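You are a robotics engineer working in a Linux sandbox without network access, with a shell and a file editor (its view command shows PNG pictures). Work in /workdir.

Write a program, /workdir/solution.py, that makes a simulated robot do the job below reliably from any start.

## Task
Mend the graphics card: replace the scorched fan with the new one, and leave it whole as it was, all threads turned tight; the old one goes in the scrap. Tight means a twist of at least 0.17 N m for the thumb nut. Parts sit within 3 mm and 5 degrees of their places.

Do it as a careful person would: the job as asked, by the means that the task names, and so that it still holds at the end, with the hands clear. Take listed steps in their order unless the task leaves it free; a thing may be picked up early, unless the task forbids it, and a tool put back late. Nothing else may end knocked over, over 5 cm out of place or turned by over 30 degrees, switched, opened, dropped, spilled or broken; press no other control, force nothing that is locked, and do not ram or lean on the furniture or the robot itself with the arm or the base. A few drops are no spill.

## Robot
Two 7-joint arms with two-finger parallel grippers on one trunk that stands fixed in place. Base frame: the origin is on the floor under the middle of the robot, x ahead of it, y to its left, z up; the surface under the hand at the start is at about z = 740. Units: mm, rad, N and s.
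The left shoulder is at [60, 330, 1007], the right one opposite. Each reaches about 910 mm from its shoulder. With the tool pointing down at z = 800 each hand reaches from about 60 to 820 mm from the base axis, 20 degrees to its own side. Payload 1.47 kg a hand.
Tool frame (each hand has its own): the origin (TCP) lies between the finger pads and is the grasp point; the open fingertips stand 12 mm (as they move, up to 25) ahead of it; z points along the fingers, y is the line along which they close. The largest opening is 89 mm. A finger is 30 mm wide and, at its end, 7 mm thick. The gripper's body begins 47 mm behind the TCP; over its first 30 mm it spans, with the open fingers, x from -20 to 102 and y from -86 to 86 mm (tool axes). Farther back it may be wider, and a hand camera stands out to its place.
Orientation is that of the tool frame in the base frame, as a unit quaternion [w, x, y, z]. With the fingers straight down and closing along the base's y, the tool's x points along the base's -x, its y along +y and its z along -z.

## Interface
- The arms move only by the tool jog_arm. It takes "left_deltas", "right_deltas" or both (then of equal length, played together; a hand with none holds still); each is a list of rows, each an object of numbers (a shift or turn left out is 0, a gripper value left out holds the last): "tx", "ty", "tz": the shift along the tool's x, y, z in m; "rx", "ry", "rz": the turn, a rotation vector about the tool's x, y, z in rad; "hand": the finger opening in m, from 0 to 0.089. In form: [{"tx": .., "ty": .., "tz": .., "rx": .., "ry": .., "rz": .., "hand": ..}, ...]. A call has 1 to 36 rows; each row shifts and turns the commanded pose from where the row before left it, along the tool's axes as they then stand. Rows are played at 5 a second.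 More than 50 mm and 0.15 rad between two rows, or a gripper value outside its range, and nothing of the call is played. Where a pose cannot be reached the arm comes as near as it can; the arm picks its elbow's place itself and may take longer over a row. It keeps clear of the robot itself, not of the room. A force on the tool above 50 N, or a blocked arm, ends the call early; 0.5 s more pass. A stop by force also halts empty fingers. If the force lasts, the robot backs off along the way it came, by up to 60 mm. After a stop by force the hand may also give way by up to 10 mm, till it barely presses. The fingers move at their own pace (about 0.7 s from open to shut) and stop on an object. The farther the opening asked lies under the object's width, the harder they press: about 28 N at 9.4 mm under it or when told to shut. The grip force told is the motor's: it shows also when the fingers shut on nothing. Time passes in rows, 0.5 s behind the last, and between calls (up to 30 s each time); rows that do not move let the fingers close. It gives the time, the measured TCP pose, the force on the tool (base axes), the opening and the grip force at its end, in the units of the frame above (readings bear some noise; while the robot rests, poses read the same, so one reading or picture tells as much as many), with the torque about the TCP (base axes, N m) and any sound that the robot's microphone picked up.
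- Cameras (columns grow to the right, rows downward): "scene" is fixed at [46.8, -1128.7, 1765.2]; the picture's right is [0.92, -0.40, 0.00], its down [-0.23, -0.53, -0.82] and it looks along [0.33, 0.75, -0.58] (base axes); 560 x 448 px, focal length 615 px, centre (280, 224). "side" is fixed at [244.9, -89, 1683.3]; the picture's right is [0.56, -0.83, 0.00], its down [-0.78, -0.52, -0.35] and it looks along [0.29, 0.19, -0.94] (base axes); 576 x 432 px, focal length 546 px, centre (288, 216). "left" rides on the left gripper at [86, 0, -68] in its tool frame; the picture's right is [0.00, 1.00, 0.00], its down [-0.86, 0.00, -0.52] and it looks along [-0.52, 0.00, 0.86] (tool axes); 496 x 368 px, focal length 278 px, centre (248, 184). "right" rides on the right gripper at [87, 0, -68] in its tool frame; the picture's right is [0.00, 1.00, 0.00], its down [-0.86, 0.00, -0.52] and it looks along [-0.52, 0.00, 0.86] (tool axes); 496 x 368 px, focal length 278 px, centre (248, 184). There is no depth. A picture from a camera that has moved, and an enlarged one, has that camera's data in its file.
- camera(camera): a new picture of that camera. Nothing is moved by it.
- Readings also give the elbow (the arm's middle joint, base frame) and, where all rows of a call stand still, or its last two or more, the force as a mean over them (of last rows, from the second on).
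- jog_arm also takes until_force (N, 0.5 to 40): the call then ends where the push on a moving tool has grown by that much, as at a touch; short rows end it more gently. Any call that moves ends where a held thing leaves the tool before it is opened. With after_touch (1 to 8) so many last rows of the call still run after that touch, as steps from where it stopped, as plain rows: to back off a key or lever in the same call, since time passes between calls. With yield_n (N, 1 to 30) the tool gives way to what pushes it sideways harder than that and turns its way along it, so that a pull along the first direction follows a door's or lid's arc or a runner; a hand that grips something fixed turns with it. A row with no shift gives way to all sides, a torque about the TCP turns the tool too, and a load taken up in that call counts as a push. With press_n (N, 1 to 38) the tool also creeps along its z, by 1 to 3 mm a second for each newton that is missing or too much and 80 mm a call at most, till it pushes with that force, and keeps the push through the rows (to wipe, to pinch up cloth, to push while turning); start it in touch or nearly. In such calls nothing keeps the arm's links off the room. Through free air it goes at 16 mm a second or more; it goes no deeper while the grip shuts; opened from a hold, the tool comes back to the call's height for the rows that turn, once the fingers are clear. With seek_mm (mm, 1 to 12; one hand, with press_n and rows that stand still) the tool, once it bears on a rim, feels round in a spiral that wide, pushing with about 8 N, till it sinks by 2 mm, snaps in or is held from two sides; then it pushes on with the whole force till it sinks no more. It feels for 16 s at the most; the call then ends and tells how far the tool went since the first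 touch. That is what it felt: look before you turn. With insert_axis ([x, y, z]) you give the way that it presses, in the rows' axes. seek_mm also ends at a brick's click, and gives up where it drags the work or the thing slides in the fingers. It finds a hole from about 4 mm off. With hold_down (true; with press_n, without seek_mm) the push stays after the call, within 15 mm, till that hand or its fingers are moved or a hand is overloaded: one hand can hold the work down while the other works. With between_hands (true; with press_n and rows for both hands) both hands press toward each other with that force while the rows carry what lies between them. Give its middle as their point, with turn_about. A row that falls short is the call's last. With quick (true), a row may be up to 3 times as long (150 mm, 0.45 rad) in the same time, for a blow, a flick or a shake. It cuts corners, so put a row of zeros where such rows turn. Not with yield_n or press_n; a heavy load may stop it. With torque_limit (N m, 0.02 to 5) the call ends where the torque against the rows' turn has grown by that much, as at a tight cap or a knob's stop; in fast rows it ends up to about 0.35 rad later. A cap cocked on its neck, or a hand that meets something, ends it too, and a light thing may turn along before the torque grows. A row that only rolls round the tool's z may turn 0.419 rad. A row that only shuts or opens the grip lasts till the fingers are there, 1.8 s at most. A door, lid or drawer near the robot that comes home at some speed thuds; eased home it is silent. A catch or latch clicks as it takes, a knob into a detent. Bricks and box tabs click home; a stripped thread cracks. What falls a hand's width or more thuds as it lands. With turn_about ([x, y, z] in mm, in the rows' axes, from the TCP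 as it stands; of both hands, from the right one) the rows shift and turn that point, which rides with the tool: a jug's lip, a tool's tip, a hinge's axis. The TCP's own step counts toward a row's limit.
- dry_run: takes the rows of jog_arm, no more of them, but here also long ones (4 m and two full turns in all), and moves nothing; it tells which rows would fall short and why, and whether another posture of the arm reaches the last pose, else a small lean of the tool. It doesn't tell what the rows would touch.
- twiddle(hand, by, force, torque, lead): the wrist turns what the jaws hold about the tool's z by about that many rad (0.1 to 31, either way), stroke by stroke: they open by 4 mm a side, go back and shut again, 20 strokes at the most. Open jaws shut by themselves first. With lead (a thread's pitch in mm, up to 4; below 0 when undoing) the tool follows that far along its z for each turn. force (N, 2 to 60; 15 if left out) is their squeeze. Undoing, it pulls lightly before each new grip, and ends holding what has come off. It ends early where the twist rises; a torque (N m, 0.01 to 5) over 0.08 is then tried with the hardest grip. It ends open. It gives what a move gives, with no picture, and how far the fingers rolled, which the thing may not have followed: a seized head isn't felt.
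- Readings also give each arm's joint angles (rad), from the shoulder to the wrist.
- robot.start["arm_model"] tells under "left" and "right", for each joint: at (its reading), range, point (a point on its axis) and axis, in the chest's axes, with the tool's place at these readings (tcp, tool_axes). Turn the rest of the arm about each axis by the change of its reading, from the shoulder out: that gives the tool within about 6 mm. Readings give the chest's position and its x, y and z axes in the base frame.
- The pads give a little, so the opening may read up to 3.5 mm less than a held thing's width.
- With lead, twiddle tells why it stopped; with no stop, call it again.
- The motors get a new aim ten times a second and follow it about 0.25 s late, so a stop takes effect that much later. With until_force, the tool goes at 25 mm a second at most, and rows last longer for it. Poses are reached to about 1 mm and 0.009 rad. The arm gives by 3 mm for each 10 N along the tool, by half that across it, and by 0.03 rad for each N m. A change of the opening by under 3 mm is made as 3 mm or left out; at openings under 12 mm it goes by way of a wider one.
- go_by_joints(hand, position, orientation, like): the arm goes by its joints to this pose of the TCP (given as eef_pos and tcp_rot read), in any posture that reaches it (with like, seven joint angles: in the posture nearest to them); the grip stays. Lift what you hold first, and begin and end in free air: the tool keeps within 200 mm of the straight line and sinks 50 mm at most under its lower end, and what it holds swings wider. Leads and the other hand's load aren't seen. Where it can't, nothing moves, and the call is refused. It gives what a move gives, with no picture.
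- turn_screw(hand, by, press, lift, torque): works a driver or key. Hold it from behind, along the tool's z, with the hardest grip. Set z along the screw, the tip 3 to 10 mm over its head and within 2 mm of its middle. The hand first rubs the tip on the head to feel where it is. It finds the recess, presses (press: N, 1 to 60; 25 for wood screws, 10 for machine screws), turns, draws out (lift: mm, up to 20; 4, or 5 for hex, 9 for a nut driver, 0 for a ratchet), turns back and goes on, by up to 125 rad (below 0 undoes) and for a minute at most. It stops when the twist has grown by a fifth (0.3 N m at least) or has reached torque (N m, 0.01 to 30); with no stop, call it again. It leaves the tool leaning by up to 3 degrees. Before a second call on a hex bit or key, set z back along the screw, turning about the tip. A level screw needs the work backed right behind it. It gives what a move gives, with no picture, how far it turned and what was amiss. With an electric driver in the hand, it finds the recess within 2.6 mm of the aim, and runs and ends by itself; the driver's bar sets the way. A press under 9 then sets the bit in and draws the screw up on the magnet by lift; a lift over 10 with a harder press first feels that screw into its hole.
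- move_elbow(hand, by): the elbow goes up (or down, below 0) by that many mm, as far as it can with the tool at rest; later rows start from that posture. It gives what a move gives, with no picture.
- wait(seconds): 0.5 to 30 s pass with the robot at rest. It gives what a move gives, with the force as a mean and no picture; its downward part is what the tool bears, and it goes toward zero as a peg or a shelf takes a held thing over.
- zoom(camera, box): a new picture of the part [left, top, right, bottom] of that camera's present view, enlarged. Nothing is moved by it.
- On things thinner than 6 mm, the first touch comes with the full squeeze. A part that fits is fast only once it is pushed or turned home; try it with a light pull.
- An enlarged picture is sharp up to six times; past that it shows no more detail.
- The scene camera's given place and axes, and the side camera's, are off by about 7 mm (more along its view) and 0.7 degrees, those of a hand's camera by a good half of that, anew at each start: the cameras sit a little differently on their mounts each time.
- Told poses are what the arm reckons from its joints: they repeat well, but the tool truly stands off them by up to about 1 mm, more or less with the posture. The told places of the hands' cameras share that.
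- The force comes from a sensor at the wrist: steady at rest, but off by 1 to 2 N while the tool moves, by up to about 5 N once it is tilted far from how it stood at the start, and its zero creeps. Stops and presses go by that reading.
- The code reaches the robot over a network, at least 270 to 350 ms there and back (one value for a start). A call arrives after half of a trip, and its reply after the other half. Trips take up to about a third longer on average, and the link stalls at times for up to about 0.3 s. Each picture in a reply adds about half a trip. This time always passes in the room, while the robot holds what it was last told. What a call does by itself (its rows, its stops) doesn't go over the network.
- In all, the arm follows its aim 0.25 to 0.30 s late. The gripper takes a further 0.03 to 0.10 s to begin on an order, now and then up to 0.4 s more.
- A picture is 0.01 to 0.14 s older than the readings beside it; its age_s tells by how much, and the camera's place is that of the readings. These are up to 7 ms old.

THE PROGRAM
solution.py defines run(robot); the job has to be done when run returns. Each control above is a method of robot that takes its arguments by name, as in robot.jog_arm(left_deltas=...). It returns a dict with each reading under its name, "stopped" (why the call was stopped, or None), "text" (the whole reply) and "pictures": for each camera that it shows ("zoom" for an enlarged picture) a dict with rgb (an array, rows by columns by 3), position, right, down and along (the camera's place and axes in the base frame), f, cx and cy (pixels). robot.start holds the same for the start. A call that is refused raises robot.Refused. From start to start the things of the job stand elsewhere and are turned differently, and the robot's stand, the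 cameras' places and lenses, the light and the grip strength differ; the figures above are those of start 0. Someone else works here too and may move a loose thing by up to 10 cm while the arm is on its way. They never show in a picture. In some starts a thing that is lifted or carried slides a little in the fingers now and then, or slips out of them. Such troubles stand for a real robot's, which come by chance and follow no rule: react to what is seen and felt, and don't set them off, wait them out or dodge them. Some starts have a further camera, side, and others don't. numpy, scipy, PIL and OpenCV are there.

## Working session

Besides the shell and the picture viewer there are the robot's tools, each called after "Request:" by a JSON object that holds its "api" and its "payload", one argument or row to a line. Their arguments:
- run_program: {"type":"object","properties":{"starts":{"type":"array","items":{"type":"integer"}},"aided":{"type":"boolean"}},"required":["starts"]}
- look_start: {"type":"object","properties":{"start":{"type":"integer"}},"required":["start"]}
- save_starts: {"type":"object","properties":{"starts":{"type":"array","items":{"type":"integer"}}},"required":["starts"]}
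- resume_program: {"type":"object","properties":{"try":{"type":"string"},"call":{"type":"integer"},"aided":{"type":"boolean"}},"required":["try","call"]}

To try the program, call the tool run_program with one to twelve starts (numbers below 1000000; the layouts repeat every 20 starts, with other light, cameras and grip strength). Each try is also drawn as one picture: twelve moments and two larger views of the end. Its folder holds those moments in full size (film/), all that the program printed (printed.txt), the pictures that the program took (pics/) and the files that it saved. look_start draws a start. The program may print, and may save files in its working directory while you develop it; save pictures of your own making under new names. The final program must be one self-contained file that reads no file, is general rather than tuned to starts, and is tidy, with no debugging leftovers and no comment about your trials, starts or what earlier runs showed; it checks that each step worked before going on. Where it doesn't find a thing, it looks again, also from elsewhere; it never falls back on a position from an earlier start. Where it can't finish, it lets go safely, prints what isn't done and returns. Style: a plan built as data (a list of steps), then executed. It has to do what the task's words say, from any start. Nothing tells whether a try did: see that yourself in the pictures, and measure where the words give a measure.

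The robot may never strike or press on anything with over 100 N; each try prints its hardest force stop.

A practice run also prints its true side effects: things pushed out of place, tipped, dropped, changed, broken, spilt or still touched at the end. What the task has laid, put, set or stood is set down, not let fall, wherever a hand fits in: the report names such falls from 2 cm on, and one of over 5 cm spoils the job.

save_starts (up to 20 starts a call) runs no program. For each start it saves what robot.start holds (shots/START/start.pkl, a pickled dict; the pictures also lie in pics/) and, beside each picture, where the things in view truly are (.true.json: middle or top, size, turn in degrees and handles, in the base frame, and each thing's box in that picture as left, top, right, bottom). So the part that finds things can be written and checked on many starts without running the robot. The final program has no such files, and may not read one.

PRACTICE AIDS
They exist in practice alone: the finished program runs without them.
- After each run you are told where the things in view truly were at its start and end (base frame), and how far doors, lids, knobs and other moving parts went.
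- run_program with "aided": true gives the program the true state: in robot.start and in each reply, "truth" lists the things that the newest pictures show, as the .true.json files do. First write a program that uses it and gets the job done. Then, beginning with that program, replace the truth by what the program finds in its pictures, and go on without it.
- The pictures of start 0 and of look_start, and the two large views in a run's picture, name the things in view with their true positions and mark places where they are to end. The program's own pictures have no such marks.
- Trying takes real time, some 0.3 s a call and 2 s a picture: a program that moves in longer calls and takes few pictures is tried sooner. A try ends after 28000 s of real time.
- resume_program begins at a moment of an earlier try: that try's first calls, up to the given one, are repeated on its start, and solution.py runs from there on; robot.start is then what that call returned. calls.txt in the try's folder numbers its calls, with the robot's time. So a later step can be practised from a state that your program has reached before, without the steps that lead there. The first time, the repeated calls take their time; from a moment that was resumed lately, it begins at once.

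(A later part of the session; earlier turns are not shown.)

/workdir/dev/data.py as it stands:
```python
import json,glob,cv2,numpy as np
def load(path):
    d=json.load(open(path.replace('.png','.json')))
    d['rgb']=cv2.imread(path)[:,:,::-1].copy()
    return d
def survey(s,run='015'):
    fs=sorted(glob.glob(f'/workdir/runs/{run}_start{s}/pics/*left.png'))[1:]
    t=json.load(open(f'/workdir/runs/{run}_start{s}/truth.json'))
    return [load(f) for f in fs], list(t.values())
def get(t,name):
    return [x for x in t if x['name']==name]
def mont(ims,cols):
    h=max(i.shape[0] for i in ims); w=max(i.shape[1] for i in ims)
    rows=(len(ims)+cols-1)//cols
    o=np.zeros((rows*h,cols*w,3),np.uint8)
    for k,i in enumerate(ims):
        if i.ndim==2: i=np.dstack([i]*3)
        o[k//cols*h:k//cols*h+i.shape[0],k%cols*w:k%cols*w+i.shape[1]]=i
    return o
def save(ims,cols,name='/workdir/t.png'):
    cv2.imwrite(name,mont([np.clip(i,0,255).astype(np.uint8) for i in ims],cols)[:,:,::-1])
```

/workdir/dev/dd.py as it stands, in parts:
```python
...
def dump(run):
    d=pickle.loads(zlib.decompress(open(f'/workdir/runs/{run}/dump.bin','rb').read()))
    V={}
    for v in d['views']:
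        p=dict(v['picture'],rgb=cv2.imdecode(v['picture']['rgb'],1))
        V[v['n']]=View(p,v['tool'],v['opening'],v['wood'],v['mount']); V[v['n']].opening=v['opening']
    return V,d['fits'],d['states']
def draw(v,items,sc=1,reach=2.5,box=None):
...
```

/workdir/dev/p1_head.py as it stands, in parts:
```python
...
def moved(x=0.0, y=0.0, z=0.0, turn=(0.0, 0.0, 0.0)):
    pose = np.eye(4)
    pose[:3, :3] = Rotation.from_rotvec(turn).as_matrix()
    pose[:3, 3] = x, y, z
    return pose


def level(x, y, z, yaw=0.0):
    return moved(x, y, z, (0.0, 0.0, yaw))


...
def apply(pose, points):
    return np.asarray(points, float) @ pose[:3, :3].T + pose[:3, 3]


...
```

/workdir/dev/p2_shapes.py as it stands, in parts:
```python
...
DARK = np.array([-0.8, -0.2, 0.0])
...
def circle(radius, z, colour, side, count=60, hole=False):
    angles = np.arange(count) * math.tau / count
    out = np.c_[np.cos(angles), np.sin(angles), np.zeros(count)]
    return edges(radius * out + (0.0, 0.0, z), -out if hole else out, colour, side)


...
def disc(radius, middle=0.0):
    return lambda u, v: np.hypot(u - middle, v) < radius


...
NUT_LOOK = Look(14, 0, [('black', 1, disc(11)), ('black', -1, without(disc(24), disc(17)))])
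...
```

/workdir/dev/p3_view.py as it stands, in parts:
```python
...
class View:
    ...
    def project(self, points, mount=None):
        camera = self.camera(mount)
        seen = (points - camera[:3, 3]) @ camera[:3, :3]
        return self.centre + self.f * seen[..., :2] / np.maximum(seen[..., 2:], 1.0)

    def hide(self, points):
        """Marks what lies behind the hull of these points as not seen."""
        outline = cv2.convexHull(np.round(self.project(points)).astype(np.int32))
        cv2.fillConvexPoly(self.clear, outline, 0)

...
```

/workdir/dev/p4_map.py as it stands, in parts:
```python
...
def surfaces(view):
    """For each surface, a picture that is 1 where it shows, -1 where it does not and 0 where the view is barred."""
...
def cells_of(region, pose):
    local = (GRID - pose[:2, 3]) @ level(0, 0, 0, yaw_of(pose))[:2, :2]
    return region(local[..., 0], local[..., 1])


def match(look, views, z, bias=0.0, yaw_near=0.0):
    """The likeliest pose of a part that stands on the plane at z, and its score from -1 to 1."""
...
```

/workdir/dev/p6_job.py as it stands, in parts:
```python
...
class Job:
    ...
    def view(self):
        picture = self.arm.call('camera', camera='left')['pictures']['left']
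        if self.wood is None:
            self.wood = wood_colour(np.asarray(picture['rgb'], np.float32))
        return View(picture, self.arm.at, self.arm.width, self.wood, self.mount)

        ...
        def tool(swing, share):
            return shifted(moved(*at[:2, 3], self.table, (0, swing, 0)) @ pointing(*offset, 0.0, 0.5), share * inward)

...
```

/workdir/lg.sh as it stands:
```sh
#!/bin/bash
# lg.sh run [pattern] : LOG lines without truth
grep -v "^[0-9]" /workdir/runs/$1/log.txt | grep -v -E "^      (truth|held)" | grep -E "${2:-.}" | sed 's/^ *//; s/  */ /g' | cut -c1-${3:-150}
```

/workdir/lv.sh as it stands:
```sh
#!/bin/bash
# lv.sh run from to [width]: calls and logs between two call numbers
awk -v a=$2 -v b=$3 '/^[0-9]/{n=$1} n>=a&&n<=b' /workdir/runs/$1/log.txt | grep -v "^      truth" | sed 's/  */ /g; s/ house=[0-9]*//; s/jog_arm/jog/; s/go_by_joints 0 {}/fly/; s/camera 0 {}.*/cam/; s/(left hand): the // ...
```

```bash
cd /workdir && cat > gl.sh <<'E'
#!/bin/bash
# gl.sh run [maxlines]: gym log
for d in /workdir/runs/$1*; do echo "== $(basename $d)"; /workdir/lg.sh $(basename $d) "DROP|RECOV|SETBACK|inspect|take up|turn over|set down" ${3:-125} | grep -v "SETBACK dropped" | sed -n '/DROP/,$p' | sed 's/ [0-9]*s\]/]/; s/near nut //; s/\. / /g; s/\.\]/]/g; s/\.0\b//g' | head -${2:-30}; done
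E
chmod +x gl.sh; ./gl.sh 041 36
```

```text
== 041_start104
[84] DROP from [ 12 -82 73] to [437, 86, 748] 0 [ 6 -91 8]
[93] inspect [438 86 740] [437.2 85.1 751.1] 0 204 0.98
[101] RECOVERED table [437 85 740] [437, 86, 748] 0 [ 5 -90 8]
[112] DROP from [ 15 -78 73] to [448, 87, 748] 0 [ 10 -80 8]
[121] inspect [448 86 740] [448.4 86.2 751.1] 0 221 0.99
[129] RECOVERED table [448 86 740] [448, 87, 748] 0 [ 10 -80 8]
[134] SETBACK the fingers met something on the way to the near nut
[144] inspect [448 86 740] [448.1 86.1 751.1] 0 218 0.99
[162] DROP from [ 0 -42 74] to [484, 66, 750] 47 [ 46 -64 10]
[171] inspect [566 170 740] [554 161.8 786.4] 158.1 107 0.89
[183] inspect [488 180 756] [487.7 189.9 745.4] 180 49 0.4
[197] inspect [484 64 740] [482.8 64.1 752.5] 47 382 0.82
[197] take up [475 59 772] [-147 0] 0 0
[203] turn over [ 2 45] [448 28] 0
[204] SETBACK go_by_joints was refused: it found no way there; nothing moved
[205] turn over [ 2 45] [448 28] 0
[205] SETBACK go_by_joints was refused: it found no way there; nothing moved
[206] turn over [ 2 45] [448 28] 0
[206] SETBACK go_by_joints was refused: it found no way there; nothing moved
[207] turn over [ 2 45] [448 28] 0
[207] SETBACK go_by_joints was refused: it found no way there; nothing moved
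== 041_start105
[84] DROP from [ 15 -77 74] to [492, 209, 751] 90 [ -2 -94 12]
[93] inspect [634 156 756] [622 159.2 788.7] 4.2 127 0.9
[105] inspect [492 210 740] [492.5 211.8 751.5] 90 289 0.86
[105] take up [493 219 770] [87 15] 0 0
[111] turn over [20 55] [488 236] 0
[116] set down [474 235] True 3.2
[125] inspect [484 236 740] [485.3 235.4 750.4] 0 268 0.99
[133] RECOVERED table [485 235 740] [484, 235, 748] 0 [ -29 -108 8]
[144] DROP from [ 15 -76 74] to [486, 239, 748] 180 [ -34 -107 8]
[153] inspect [486 238 740] [486.7 238.8 744.6] 180 314 0.99
[153] take up [481 235 768] [-150 15] 0 0
[159] turn over [110 55] [496 292] 0
[160] SETBACK go_by_joints was refused: it found no way there; nothing moved
[161] turn over [110 55] [496 292] 0
[161] SETBACK go_by_joints was refused: it found no way there; nothing moved
[162] turn over [110 55] [496 292] 0
[162] SETBACK go_by_joints was refused: it found no way there; nothing moved
[163] turn over [110 55] [496 292] 0
[163] SETBACK go_by_joints was refused: it found no way there; nothing moved
[164] turn over [110 55] [496 292] 0
[164] SETBACK go_by_joints was refused: it found no way there; nothing moved
== 041_start106
[84] DROP from [ 15 -76 74] to [320, 204, 748] 180 [ -2 -101 8]
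[93] inspect [322 204 740] [320.5 203.6 745.2] 180 201 0.91
[93] take up [321 211 769] [88 15] 0 0
[99] turn over [110 55] [400 36] 0.8
[106] set down [386 22] True 1.18
[115] inspect [398 32 740] [398.8 33.7 752 ] 90 216 0.49
[115] take up [400 35 772] [45 0] 0 0
[121] turn over [35 55] [400 36] 0.8
[126] set down [390 25] True 3.18
[135] inspect [470 210 756] [467.7 207.6 763.6] 109.8 46 0.67
[147] inspect [404 40 740] [403.4 37.9 752.3] 47 187 0.77
[147] take up [405 39 772] [19 0] 0 0
[152] SETBACK the is not in the fingers
[162] inspect [470 212 756] [467.2 201.3 774.9] 124.4 62 0.77
[174] inspect [404 38 740] [403.9 38.1 752.3] 47 194 0.78
[174] take up [406 39 772] [19 0] 0 0
[179] SETBACK the is not in the fingers
[189] inspect [470 212 756] [466.3 200.2 776.1] 124.8 61 0.77
[201] inspect [404 38 740] [403.6 37.6 752.3] 47 191 0.82
[201] take up [405 38 772] [23 0] 0 0
[206] SETBACK the is not in the fingers
[216] inspect [470 212 756] [467.7 201.6 772.7] 117.9 57 0.74
[228] inspect [406 38 740] [404.1 36.4 752.3] 47 193 0.81
[228] take up [405 38 772] [58 0] 0 0
[234] turn over [ 2 45] [408 36] 0.4
[239] set down [398 32] True 1.85
[248] inspect [408 36 740] [407.9 34.9 750.8] 0 215 0.92
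[256] RECOVERED table [408 35 740] [407, 35, 748] 0 [158 1 8]
[267] DROP from [ 75 -44 71] to [306, -26, 750] 47 [229 -93 10]
[276] inspect [474 208 740] [466.2 196 781.7] 179.7 113 1
[288] inspect [424 244 756] [423.1 238.7 787.8] 96.8 52 0.3
[302] inspect [252 218 788] [251.4 211.7 798.3] 47 85 0.37
[308] inspect [254 320 788] [256.5 320.4 814.3] 132.2 75 0.51
[314] inspect [254 346 788] [257.2 344.1 814.9] 118.9 76 0.51
[314] SETBACK the is nowhere to be seen
[323] inspect [474 208 740] [465.9 196 782.5] 170.5 111 0.99
== 041_start107
[84] DROP from [ 15 -77 74] to [555, 117, 748] 0 [ 13 -81 8]
[93] inspect [556 116 740] [555.2 116.6 751.2] 0 263 0.97
[101] RECOVERED table [555 117 740] [555, 117, 748] 0 [ 15 -79 8]
[106] SETBACK the fingers met something on the way to the near nut
[116] inspect [556 116 740] [555 116.5 751.2] 0 282 0.99
[133] DROP from [ 16 -79 70] to [555, 119, 748] 0 [ 14 -81 8]
[142] inspect [556 118 740] [555.1 118.5 751.2] 0 276 0.98
[150] RECOVERED table [555 118 740] [555, 119, 748] 0 [ 14 -81 8]
[161] DROP from [ 15 -78 72] to [557, 120, 748] 0 [ 14 -79 8]
[170] inspect [556 120 740] [556.8 119.2 751.2] 0 272 0.97
[178] RECOVERED table [557 119 740] [557, 120, 748] 0 [ 14 -79 8]
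[183] SETBACK the fingers met something on the way to the near nut
[193] inspect [558 120 740] [556.9 119.1 751.2] 0 290 0.97
[210] DROP from [ 15 -79 71] to [558, 121, 748] 0 [ 14 -80 8]
[219] inspect [558 120 740] [558.3 120.6 751.2] 0 275 0.98
[227] RECOVERED table [558 121 740] [558, 121, 748] 0 [ 14 -80 8]
[232] SETBACK the fingers met something on the way to the near nut
[242] inspect [558 122 740] [558.7 120.7 751.2] 0 292 0.98
[260] DROP from [ -0 -42 74] to [535, 102, 748] 180 [ 16 -111 8]
[269] inspect [536 104 740] [534.7 101.7 745.6] 180 299 0.84
[269] take up [532 95 769] [-109 15] 0 0
[275] turn over [110 55] [520 84] 0
[276] SETBACK go_by_joints was refused: it found no way there; nothing moved
[277] turn over [110 55] [520 84] 0
[277] SETBACK go_by_joints was refused: it found no way there; nothing moved
[278] turn over [110 55] [520 84] 0
[278] SETBACK go_by_joints was refused: it found no way there; nothing moved
[279] turn over [110 55] [520 84] 0
[279] SETBACK go_by_joints was refused: it found no way there; nothing moved
```

```bash
cd /workdir/dev && ../lv.sh 041_start106 147 152 130; cat > t_a.py <<'E'
from dd import *
ims=[]
V,F,S=dump('041_start106')
for k in [k for k in sorted(V) if 276<k<298]:
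    v=V[k]
    if v.tool[2,3]<1000: continue
    im=draw(v,[],1); c=v.project(np.array([306,-26,750.])); cv2.circle(im,tuple(np.int32(c)),16,(0,255,0),1)
    im[surfaces(v)['black']>0]+=np.float32([0,80,0])
    cv2.putText(im,str(k),(4,16),0,.6,(255,255,0),2); ims.append(im)
row=[]
for k in [k for k in sorted(V) if k<=147][-3:]:
    v=V[k]; c=v.project(np.array([404,38,750.]))
    row.append(cv2.resize(cv2.getRectSubPix(v.rgb*np.float32([170,150,115]),(55,55),tuple(map(float,c))),None,fx=3,fy=3,interpolation=cv2.INTER_CUBIC))
ims.append(np.hstack(row))
save(ims,3)
E
python3 t_a.py; ../lg.sh 041_start106 "\[147 " 100
```

```text
147 375.2 cam
 [147 375s] nut 179 [403.2 37. 740. ] [67. 0.]
 [147 375s] nut 187 [403.4 37.9 740. ] [19. 47.]
 [147 375s] nut 182 [403.3 36.6 740. ] [-84. 90.]
 [147 375s] nut 179 [402.9 33.6 740. ] [-165. 180.]
 [147 375s] nut 203 [403.5 38. 740.7] [-206. 134.]
 [147 375s] inspect near nut [404. 40. 740.] [403.4 37.9 752.3] 47.0 187 0.77
 [147 375s] take up [405. 39. 772.] [19. 0.] 0 0.0
148 380.4 jog 2 {} p=[367.7, 161.1, 899.6] h=-0.1 w=38.1 f=[1.0, 0.3, 0.2] 
149 382.6 fly p=[405.8, 38.3, 836.5] h=18.6 w=38.1 f=[0.6, 0.1, 0.2] 
150 383.9 jog 2 {} p=[405.5, 38.5, 816.8] h=18.6 w=38.1 f=[0.4, 0.5, 0.3] 
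151 387.9 jog 15 {'uf': 3} p=[405.8, 38.4, 772.0] h=18.6 w=38.1 f=[0.5, 0.2, 0.1] 
152 389.6 jog 2 {} p=[405.4, 38.5, 771.7] h=18.6 w=26.0 f=[0.4, 0.2, 0.1] 
 [152 390s] SETBACK the near nut is not in the fingers
[147 375s] nut 179 [403.2 37. 740. ] [67. 0.]
[147 375s] nut 187 [403.4 37.9 740. ] [19. 47.]
[147 375s] nut 182 [403.3 36.6 740. ] [-84. 90.]
[147 375s] nut 179 [402.9 33.6 740. ] [-165. 180.]
[147 375s] nut 203 [403.5 38. 740.7] [-206. 134.]
[147 375s] inspect near nut [404. 40. 740.] [403.4 37.9 752.3] 47.0 187 0.77
[147 375s] take up [405. 39. 772.] [19. 0.] 0 0.0
```

View /workdir/t.png

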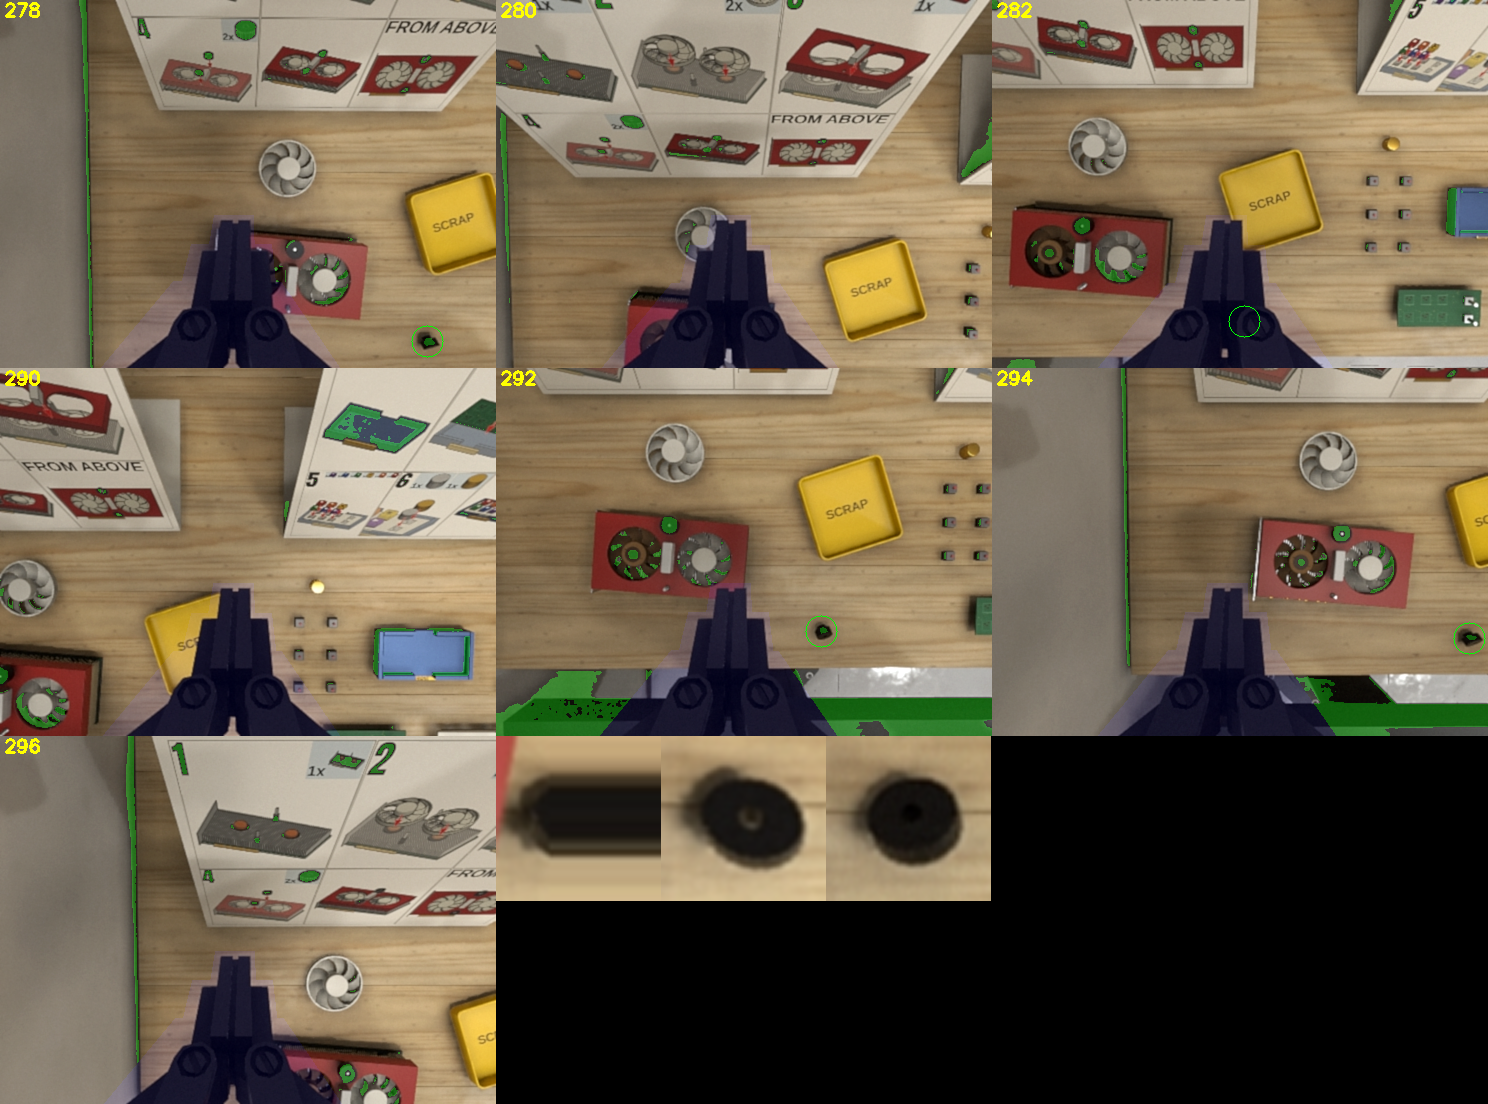

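```bash
cd /workdir/dev && cat > t_a.py <<'E'
from dd import *
import dd
cases=[('041_start104',93,(437,86)),('041_start104',171,(484,66)),('041_start104',197,(484,66)),('041_start105',105,(492,209)),('041_start105',93,(492,209)),('041_start106',115,(399,34)),('041_start106',135,(404,38)),('041_start106',93,(320,204)),('041_start106',294,(306,-26)),('041_start106',282,(306,-26)),('041_start107',269,(535,102)),('039_start75',81,(507,327)),('039_start76',116,(479,34)),('039_start74',409,(680,59))]
D={r:dump(r) for r in {c[0] for c in cases}}
old=dd.surfaces
def variant(k):
    def f(view):
        s=old(view); smooth = cv2.GaussianBlur(view.rgb, (0, 0), 1.0) + 0.03; R=smooth[...,0]
        med=cv2.medianBlur(np.uint8(np.clip(R*150,0,255)),61)/150
        b={0:s['black']>0,1:(s['black']>0)|(R<0.3),2:R<0.4,3:R<0.5*med,4:R<0.42*med}[k]
        s['black']=(2*b.astype(np.float32)-1)*view.clear; return s
    return f
for run,n,p in cases:
    V,F,S=D[run]; views=[V[k] for k in sorted(V) if k<=n][-3:]
    st=pickle.loads(S[max(k for k in S if k<=n)][1]); card=st['card']
    other=card@moved(0,42 if run!='039_start74' else -42,46)
    for v in views: v.hide(apply(other,np.vstack([circle(14,z,DARK,0).points for z in (0,17)])))
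    out=[]
    for k in range(5):
        dd.surfaces=variant(k); match.__globals__['surfaces']=dd.surfaces
        near=cells_of(disc(14),level(*p,0))
        t=max(match(NUT_LOOK,views,740+z,-2.0*~near)[1] for z in ((0,) if run!='039_start74' else (32,48)))
        f=max((match(NUT_LOOK,views,740+z,-2.0*(cells_of(disc(30),level(*p,0))|st['room']['off_table'])) for z in (0,40)),key=lambda x:x[1])
        out.append(f'{t:.2f}/{f[1]:.2f}')
    print(run,n,*out,f[0][:3,3])
E
python3 t_a.py
```

```text
041_start104 93 0.98/0.43 0.99/0.43 0.80/0.43 0.99/0.43 0.83/0.43 [552. 160. 780.]
041_start104 171 0.78/0.48 0.90/0.48 0.92/0.48 0.93/0.48 0.92/0.48 [552. 160. 780.]
041_start104 197 0.85/0.44 0.95/0.44 0.92/0.44 0.94/0.44 0.95/0.44 [550. 160. 780.]
041_start105 105 0.86/0.83 0.88/0.79 0.82/0.39 0.88/0.49 0.76/0.39 [586.  86. 740.]
041_start105 93 0.81/0.72 0.86/0.72 0.84/0.39 0.88/0.39 0.82/0.40 [616. 156. 780.]
041_start106 115 0.49/0.40 0.65/0.40 0.72/0.46 0.85/0.40 0.72/0.40 [474. 210. 740.]
041_start106 135 0.26/0.70 0.94/0.55 0.97/0.49 0.99/0.41 0.97/0.41 [474. 210. 740.]
041_start106 93 0.91/0.54 0.98/0.50 0.93/0.43 0.97/0.39 0.76/0.39 [462. 188. 780.]
041_start106 294 0.23/0.60 0.73/0.59 0.82/0.60 0.95/0.69 0.87/0.65 [ 786. -246.  780.]
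041_start106 282 0.39/0.61 0.77/0.64 0.88/0.77 0.96/0.91 0.93/0.84 [336.   4. 780.]
041_start107 269 0.85/0.71 0.85/0.71 0.46/0.48 0.95/0.47 0.67/0.47 [650. 200. 780.]
039_start75 81 0.71/0.62 0.96/0.62 0.95/0.50 0.97/0.45 0.97/0.36 [618. 188. 740.]
039_start76 116 0.67/0.92 0.96/0.99 1.00/0.99 1.00/0.98 1.00/0.99 [542. 148. 740.]
039_start74 409 0.88/0.50 0.89/0.50 0.94/0.64 0.97/0.50 0.97/0.50 [612.  96. 780.]
```

```bash
cd /workdir/dev; wc -l *.py; cat build.py; cat p1_head.py p2_shapes.py p3_view.py
```

```text
    37 build.py
    35 c1.py
    17 c2.py
    28 c3.py
    21 data.py
    73 dbg.py
    38 dd.py
    24 dv.py
    17 e1.py
     2 ed.py
     4 exp.py
    36 gym.py
    44 gym2.py
    25 o1.py
    18 o2.py
    12 o3.py
    75 p1_head.py
   129 p2_shapes.py
   140 p3_view.py
   160 p4_map.py
   151 p5_arm.py
   811 p6_job.py
    50 p7_plan.py
    18 t1.py
    19 t2.py
     8 t3.py
    24 t4.py
    16 t5.py
    25 t_a.py
    12 t_fan.py
    13 t_look.py
    12 t_nut.py
    49 t_nut2.py
    11 t_reach.py
    17 t_reach2.py
    69 v0.py
  2240 total
import sys,re,zlib,pickle,base64
parts=['p1_head.py','p2_shapes.py','p3_view.py','p4_map.py','p5_arm.py','p6_job.py','p7_plan.py']
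def source(): return ''.join(open('/workdir/dev/'+f).read() for f in parts)
if __name__=='__main__':
    s=source()
    if sys.argv[1:2]==['final']:
        s=''.join(l for l in s.splitlines(True) if not l.strip().startswith('LOG('))
    else:
        s+=open('/workdir/dev/dbg.py').read()
        if sys.argv[1:2]==['gym']:
            s+=f"SEED = {sys.argv[2]}\nWEIGHT = {sys.argv[3] if len(sys.argv)>3 else '{}'}\n"+open('/workdir/dev/gym.py').read()
        elif sys.argv[1:2]==['gym2']:
            s+=f"SEED = {sys.argv[2]}\nPART = {sys.argv[3]!r}\nCOUNT = {sys.argv[4]}\n"+open('/workdir/dev/gym2.py').read()
        elif len(sys.argv)>2:   # resume: run folder, call number
            st=pickle.loads(zlib.decompress(open(f'/workdir/runs/{sys.argv[1]}/dump.bin','rb').read()))['states']
            n=int(sys.argv[2]); i,blob=st[n]
            s+=f'''
import zlib, base64
_D = pickle.loads(zlib.decompress(base64.b64decode({base64.b64encode(zlib.compress(blob))!r})))
_STATE['n'] = {n}
del PLAN[:{i}]
{"del PLAN[%s:]"%sys.argv[3] if len(sys.argv)>3 else ""}
def _jres(self, robot):
    _jlog(self, robot)
    for k, v in _D.items():
        if k == 'parts':
            for n, p in v.items(): self.parts[n].__dict__.update(p)
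        elif k == 'room':
            self.room = v and Room.__new__(Room)
            if v: self.room.__dict__.update(v)
        elif k == 'aim': self.arm.aim = v
        else: setattr(self, k, v)
Job.__init__ = _jres
'''
    open('/workdir/solution.py','w').write(s)
    compile(s,'solution.py','exec')
    print('built',len(s.splitlines()),'lines')
"""Mends the graphics card: the scorched fan goes in the scrap, the new one takes its place.

The left arm does the work and sees with its hand camera. Lengths are in mm, angles in rad,
and poses are 4 x 4 matrices in the base frame. A part's origin is the middle of its underside.
"""
import itertools
import math
from collections import namedtuple

import cv2
import numpy as np
from scipy.optimize import differential_evolution, least_squares
from scipy.spatial.transform import Rotation


class Setback(Exception):
    """A step did not work; another attempt may."""


# ---------------------------------------------------------------- poses

def moved(x=0.0, y=0.0, z=0.0, turn=(0.0, 0.0, 0.0)):
    pose = np.eye(4)
    pose[:3, :3] = Rotation.from_rotvec(turn).as_matrix()
    pose[:3, 3] = x, y, z
    return pose


def level(x, y, z, yaw=0.0):
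    return moved(x, y, z, (0.0, 0.0, yaw))


def shifted(pose, shift):
    return moved(*shift) @ pose


def raised(pose, by):
    return shifted(pose, (0.0, 0.0, by))


def apply(pose, points):
    return np.asarray(points, float) @ pose[:3, :3].T + pose[:3, 3]


def between(a, b):
    """The shift and the rotation vector from pose a to pose b, in a's axes."""
    step = np.linalg.inv(a) @ b
    return step[:3, 3], Rotation.from_matrix(step[:3, :3]).as_rotvec()


def apart(a, b):
    return float(np.linalg.norm(a[:2, 3] - b[:2, 3]))


def yaw_of(pose):
    return math.atan2(pose[1, 0], pose[0, 0])


def tilt_of(pose):
    return math.acos(np.clip(pose[2, 2], -1.0, 1.0))


def upright(pose):
    return level(*pose[:3, 3], yaw_of(pose))


def wrapped(angle, period=math.tau):
    return (angle + period / 2) % period - period / 2


def pointing(x, y, z, heading=0.0, pitch=0.0):
    """A tool pose with the fingers down and the camera toward heading; pitch tips the fingers that way."""
    return level(x, y, z, heading) @ moved(turn=(math.pi, 0.0, 0.0)) @ moved(turn=(0.0, pitch, 0.0))


# ---------------------------------------------------------------- what the parts look like

# Weights on a picture whose colours are scaled so that bare wood is neutral.
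RED = np.array([0.9, -1.3, 0.4])
PALE = np.array([0.0, 0.2, 0.6])
GREY = np.array([-0.8, 0.0, 0.9])
DARK = np.array([-0.8, -0.2, 0.0])
BLACK = np.array([-1.5, -1.5, -1.0])
YELLOW = np.array([0.4, 0.4, -1.0])
STEEL = np.array([-0.5, 1.3, 0.0])
BROWN = np.array([2.0, -2.5, 0.0])

# An edge point is seen where its face is turned AWAY from the camera, TOWARD it, or ALWAYS.
AWAY, TOWARD, ALWAYS = 1, -1, 0
Edges = namedtuple('Edges', 'points normals colours sides')


def edges(points, normals, colour, side):
    """Edge points with outward normals; the colour is stronger inside than outside."""
    return Edges(points, normals, np.tile(colour, (len(points), 1)), np.full(len(points), side))


def joined(*shapes):
    return Edges(*(np.concatenate(column) for column in zip(*shapes)))


def placed(shape, pose):
    return shape._replace(points=apply(pose, shape.points), normals=shape.normals @ pose[:3, :3].T)


def circle(radius, z, colour, side, count=60, hole=False):
    angles = np.arange(count) * math.tau / count
    out = np.c_[np.cos(angles), np.sin(angles), np.zeros(count)]
    return edges(radius * out + (0.0, 0.0, z), -out if hole else out, colour, side)


def opposite_lines(length, offset, z, colour, side, yaw=0.0):
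    along = np.arange(-length / 2, length / 2 + 1, 5.0)
    points = np.c_[along, np.full(len(along), offset), np.full(len(along), z)]
    line = edges(points, np.tile([0.0, 1.0, 0.0], (len(along), 1)), colour, side)
    return joined(placed(line, level(0, 0, 0, yaw)), placed(line, level(0, 0, 0, yaw + math.pi)))


def upright_sides(radius, low, high, colour):
    """The outline of an upright rod, as it is seen from along x."""
    line = edges(np.array([(0.0, radius, z) for z in np.linspace(low, high, 20)]),
                 np.tile([0.0, 1.0, 0.0], (20, 1)), colour, ALWAYS)
    return joined(line, placed(line, level(0, 0, 0, math.pi)))


def disc(radius, middle=0.0):
    return lambda u, v: np.hypot(u - middle, v) < radius


def oblong(length, width):
    return lambda u, v: (abs(u) < length / 2) & (abs(v) < width / 2)


def without(region, *others):
    return lambda u, v: region(u, v) & ~np.any([other(u, v) for other in others], axis=0)


FAN_AT, STUD_AT = 47.0, 42.0        # from the card's middle, along it and across it
FAN_SEAT, SHROUD_SEAT, NUT_SEAT, THREAD_TOP = 28.0, 26.0, 46.0, 50.6
CARD_TOP, TRAY_FLOOR = 62.0, 4.0
NUT_MIDDLE = (0.0, 0.0, 10.85)
NUT_RESTS = (0.0, 0.82, math.pi / 2, math.pi)       # the tilts at which a nut can lie on a flat surface

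SHROUD_EDGES = joined(opposite_lines(195, 51.8, 19.45, RED, AWAY),
                      opposite_lines(95, 102.8, 19.45, RED, AWAY, math.pi / 2),
                      *(placed(circle(36.85, 19.45, RED, AWAY, hole=True), moved(x)) for x in (-FAN_AT, FAN_AT)))
NUT_EDGES = circle(12.05, 16, DARK, AWAY)
CLOSE_NUT_EDGES = joined(circle(12.15, 16, DARK, AWAY), circle(2.9, 16, BLACK, ALWAYS, 40),
                         circle(12.2, 5.5, DARK, TOWARD, 120))
HUB_EDGES = circle(16.4, 20, PALE, ALWAYS)
INNER_RIM_EDGES = circle(39.9, 9, PALE, ALWAYS, 120, hole=True)
FAN_EDGES = joined(INNER_RIM_EDGES, circle(42.4, 9, GREY, ALWAYS, 90))
BARE_FAN_EDGES = joined(INNER_RIM_EDGES, HUB_EDGES)
OLD_FAN_EDGES = circle(42.4, 9, BROWN, AWAY, 90)
STUB_EDGES = circle(11.4, 35.15 - FAN_SEAT, RED, AWAY, 120)
STUD_EDGES = joined(upright_sides(2.6, 5, 11, STEEL), circle(2.6, 12, STEEL, AWAY, 90))

# Seen from above, each region (surface, 1 or -1, outline) does or does not show that surface.
Look = namedtuple('Look', 'height symmetry regions')
SHROUD_LOOK = Look(20, math.pi, [
    ('red', 1, without(oblong(200, 98), disc(40, -FAN_AT), disc(40, FAN_AT), oblong(28, 110))),
    ('red', -1, disc(30, -FAN_AT)), ('red', -1, disc(30, FAN_AT)),
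    ('red', -1, without(oblong(246, 144), oblong(222, 120)))])
BARE_CARD_LOOK = Look(26, math.pi, [
    ('wood', -1, oblong(194, 92)), ('grey', 1, oblong(194, 92)),
    ('wood', 1, without(oblong(250, 150), oblong(216, 116)))])
TRAY_LOOK = Look(16, math.pi / 2, [
    ('yellow', 1, without(oblong(122, 122), disc(52))), ('yellow', -1, without(oblong(150, 150), oblong(130, 130)))])
NEW_FAN_LOOK = Look(20, 0, [
    ('smooth grey', 1, disc(12)), ('smooth grey', -1, without(disc(19), disc(15))),
    ('grey', 1, disc(38)), ('smooth grey', -1, without(disc(56), disc(47)))])
OLD_FAN_LOOK = Look(10, 0, [('brown', 1, disc(41)), ('brown', -1, without(disc(54), disc(45)))])
SCRAPPED_FAN_LOOK = Look(10, 0, [('brown', 1, disc(40)), ('yellow', -1, disc(40)), ('yellow', 1, without(disc(52), disc(44)))])
NUT_LOOK = Look(14, 0, [('black', 1, disc(11)), ('black', -1, without(disc(24), disc(17)))])


# How a part goes on the card: it is looked at from `up` and `back` of its place, where `pin` shows. It comes
# to `rest` so far above its seat, or stands `depth` higher on the pin's top; tries lie `spacing` apart.
Fitting = namedtuple('Fitting', 'up back pin rest depth spacing pace')


class Kind(namedtuple('Kind', 'look edges close_edges size tips opening width fitting')):
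    """size: the table it takes up; tips: how far above its underside it is held; width: what the grip then reads."""

    @property
    def round(self):
        return self.size[0] == self.size[1]

    def footprint(self, margin=0.0):
        length, width = np.array(self.size) + 2 * margin
        return disc(length / 2) if self.round else oblong(length, width)

    def freedom(self, freedom):
        return freedom * (1, 1, 1, 1, 1, not self.round)


NUT = Kind(NUT_LOOK, NUT_EDGES, CLOSE_NUT_EDGES, (50, 50), 4.0, 32, (20, 25.5),
           Fitting(28, 38, STUD_EDGES, THREAD_TOP - NUT_SEAT, 8.3, 0.8, 0.6))
SHROUD = Kind(SHROUD_LOOK, SHROUD_EDGES, SHROUD_EDGES, (208, 106), 22.5, 32, (9.5, 15),
              Fitting(50, 50, None, 0.0, 16.5, 1.4, 1.0))
NEW_FAN = Kind(NEW_FAN_LOOK, FAN_EDGES, joined(FAN_EDGES, HUB_EDGES), (88, 88), 11.7, 44, (29.5, 35.5),
               Fitting(42, 48, STUB_EDGES, 0.0, 9.0, 0.9, 0.8))
OLD_FAN = Kind(OLD_FAN_LOOK, OLD_FAN_EDGES, joined(OLD_FAN_EDGES, HUB_EDGES), (88, 88), 11.7, 44, (29.5, 35.5), None)

# ---------------------------------------------------------------- pictures

MOUNT_SCALE = 200.0     # turns in a fit are counted as mm at this distance


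def correction(values):
    return moved(*values[:3], turn=values[3:] / MOUNT_SCALE)


def box_corners(xs, ys, zs):
    return np.array([(x, y, z) for x in xs for y in ys for z in zs], float)


def wood_colour(rgb):
    """The commonest warm tint in a picture of the table, with its brightness."""
    smooth = cv2.GaussianBlur(rgb, (0, 0), 1.5).reshape(-1, 3) + 1.0
    red, blue = np.log(smooth[:, 0] / smooth[:, 1]), np.log(smooth[:, 2] / smooth[:, 1])
    warm = (red > 0.02) & (red < 0.45) & (blue < -0.12) & (blue > -0.7) & (smooth[:, 1] > 30)
    if warm.mean() < 0.05:
        raise Setback('the table is not in view')
    return np.median(smooth[warm, 1]) * np.exp([np.median(red[warm]), 0.0, np.median(blue[warm])])


class View:
    """A picture from the hand camera, in colours relative to the wood."""

    def __init__(self, picture, tool, opening, wood, mount):
        self.rgb = np.asarray(picture['rgb'], np.float32) / wood.astype(np.float32)
        self.told = np.eye(4)
        self.told[:3] = np.array([picture[key] for key in ('right', 'down', 'along', 'position')]).T
        self.f = picture['f']
        self.centre = np.array([picture['cx'], picture['cy']]) - 0.5
        self.tool, self.mount = tool, mount
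        self.clear = np.ones(self.rgb.shape[:2], np.uint8)
        self.hide_fingers(opening / 2, 0.7 if mount.any() else 7.0)

    def camera(self, mount=None):
        return self.told @ correction(self.mount if mount is None else mount)

    def project(self, points, mount=None):
        camera = self.camera(mount)
        seen = (points - camera[:3, 3]) @ camera[:3, :3]
        return self.centre + self.f * seen[..., :2] / np.maximum(seen[..., 2:], 1.0)

    def hide(self, points):
        """Marks what lies behind the hull of these points as not seen."""
        outline = cv2.convexHull(np.round(self.project(points)).astype(np.int32))
        cv2.fillConvexPoly(self.clear, outline, 0)

    def hide_fingers(self, half, margin):
        inner, edge = half - margin, 15 + margin
        solids = (box_corners((-edge, edge), (inner, half + 7.5 + margin), (-20, 24.5 + margin)),
                  box_corners((-edge, edge), (inner, half + 14 + margin), (-25, 7 + margin)),
                  np.vstack([box_corners((-edge, edge + 5), (inner, half + 15 + margin), (margin - 14,)),
                             box_corners((-edge, edge + 5), (0, 0.5 * half + 28 + margin), (-42,))]))
        for solid in solids:
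            for side in (1, -1):
                self.hide(apply(self.tool, solid * (1, side, 1)))

    def sample(self, image, pixels, how=cv2.INTER_LINEAR):
        pixels = pixels.astype(np.float32)
        return cv2.remap(image, pixels[..., 0], pixels[..., 1], how)

    def search(self, shape, reach, mount=None):
        """Looks across each edge point, up to reach mm, for the step in colour that it should make.

        Gives which points could be seen, which showed a step, the pixels of the steps, and
        the normals there, scaled to turn pixels into mm.
        """
        camera = self.camera(mount)
        rays = shape.points - camera[:3, 3]
        scale = self.f / np.maximum(rays @ camera[:3, 2], 1.0)
        facing = (shape.normals * rays).sum(1) / np.linalg.norm(rays, axis=1)
        pixels = self.project(shape.points, mount)
        normals = self.project(shape.points + 0.1 * shape.normals, mount) - pixels
        normals /= np.linalg.norm(normals, axis=1, keepdims=True) + 1e-9
        pace = max(0.5, float(np.median(scale)) / 8)
        count = math.ceil(reach * min(float(np.median(scale)), 20.0) / pace) + 3
        steps = pace * np.arange(-count, count + 1)
        across = pixels[:, None] + steps[None, :, None] * normals[:, None]
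        along = 2 * pace * normals[:, None, ::-1] * (1, -1)
        strip = sum(self.sample(self.rgb, across + k * along, cv2.INTER_CUBIC) for k in (-1, 0, 1)) / 3
        profile = (strip * shape.colours[:, None]).sum(2)
        slope = (profile[:, :-4] + profile[:, 1:-3] - profile[:, 3:-1] - profile[:, 4:]) / 2
        best = np.clip(slope.argmax(1), 1, slope.shape[1] - 2)
        before, peak, after = (slope[np.arange(len(best)), best + k] for k in (-1, 0, 1))
        bend = np.minimum(before - 2 * peak + after, -1e-6)
        offsets = steps[best + 2] + pace * np.clip((before - after) / (2 * bend), -1, 1)
        seen = (shape.sides == ALWAYS) | (facing * shape.sides > 0.02)
        seen &= self.sample(self.clear, across, cv2.INTER_NEAREST).all(1)
        return seen, seen & (peak > 0.05), pixels + offsets[:, None] * normals, normals / scale[:, None]


Fit = namedtuple('Fit', 'pose support count mount')

# How far a fit may shift and turn a pose: in its plane, also up and down, or in every way.
FLAT, LEVEL, LOOSE = np.array([(20, 20, 0, 0, 0, 40), (20, 20, 20, 0, 0, 40), (20, 20, 20, 40, 40, 40)])


def fit(shape, views, pose, freedom, reach=6.0, mount_freedom=None):
    """Moves a shape till its edges lie on those in the views; with mount_freedom the camera moves too.

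    Support is the least share, among the views, of visible edge points that found their edge.
    """
    calibrating = mount_freedom is not None
    spread = np.r_[freedom, mount_freedom if calibrating else ()]
    free = spread > 0

    def unpack(values):
        changes = np.zeros(len(spread))
        changes[free] = values
        change = correction(changes[:6])
        result = pose.copy()
        result[:3, :3] = change[:3, :3] @ pose[:3, :3]
        result[:3, 3] += change[:3, 3]
        return result, changes[6:] if calibrating else None

    def misses(values, found):
        current, mount = unpack(values)
        points = apply(current, shape.points)
        return [((view.project(points[hit], mount) - pixels[hit]) * normals[hit]).sum(1)
                for view, (_, hit, pixels, normals) in zip(views, found)]

    values = np.zeros(free.sum())
    for span in [reach / 2 ** k for k in range(4) if reach / 2 ** k > 1.5] + [1.5, 1.2]:
        current, mount = unpack(values)
        found = [view.search(placed(shape, current), span, mount) for view in views]
        values = least_squares(lambda v: np.concatenate(misses(v, found) + [0.3 * v / spread[free]]), values,
                               loss='cauchy', f_scale=span / 6, max_nfev=25).x
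    current, mount = unpack(values)
    found = [view.search(placed(shape, current), 2.5, mount) for view in views]
    good = [int((abs(miss) < 0.7).sum()) for miss in misses(values, found)]
    support = min(count / max(1, seen.sum()) for count, (seen, *_) in zip(good, found))
    return Fit(current, support, sum(good), mount)


def best_fit(shape, views, guesses, freedom, reach):
    return max((fit(shape, views, guess, freedom, reach) for guess in guesses), key=lambda found: found.count)
```

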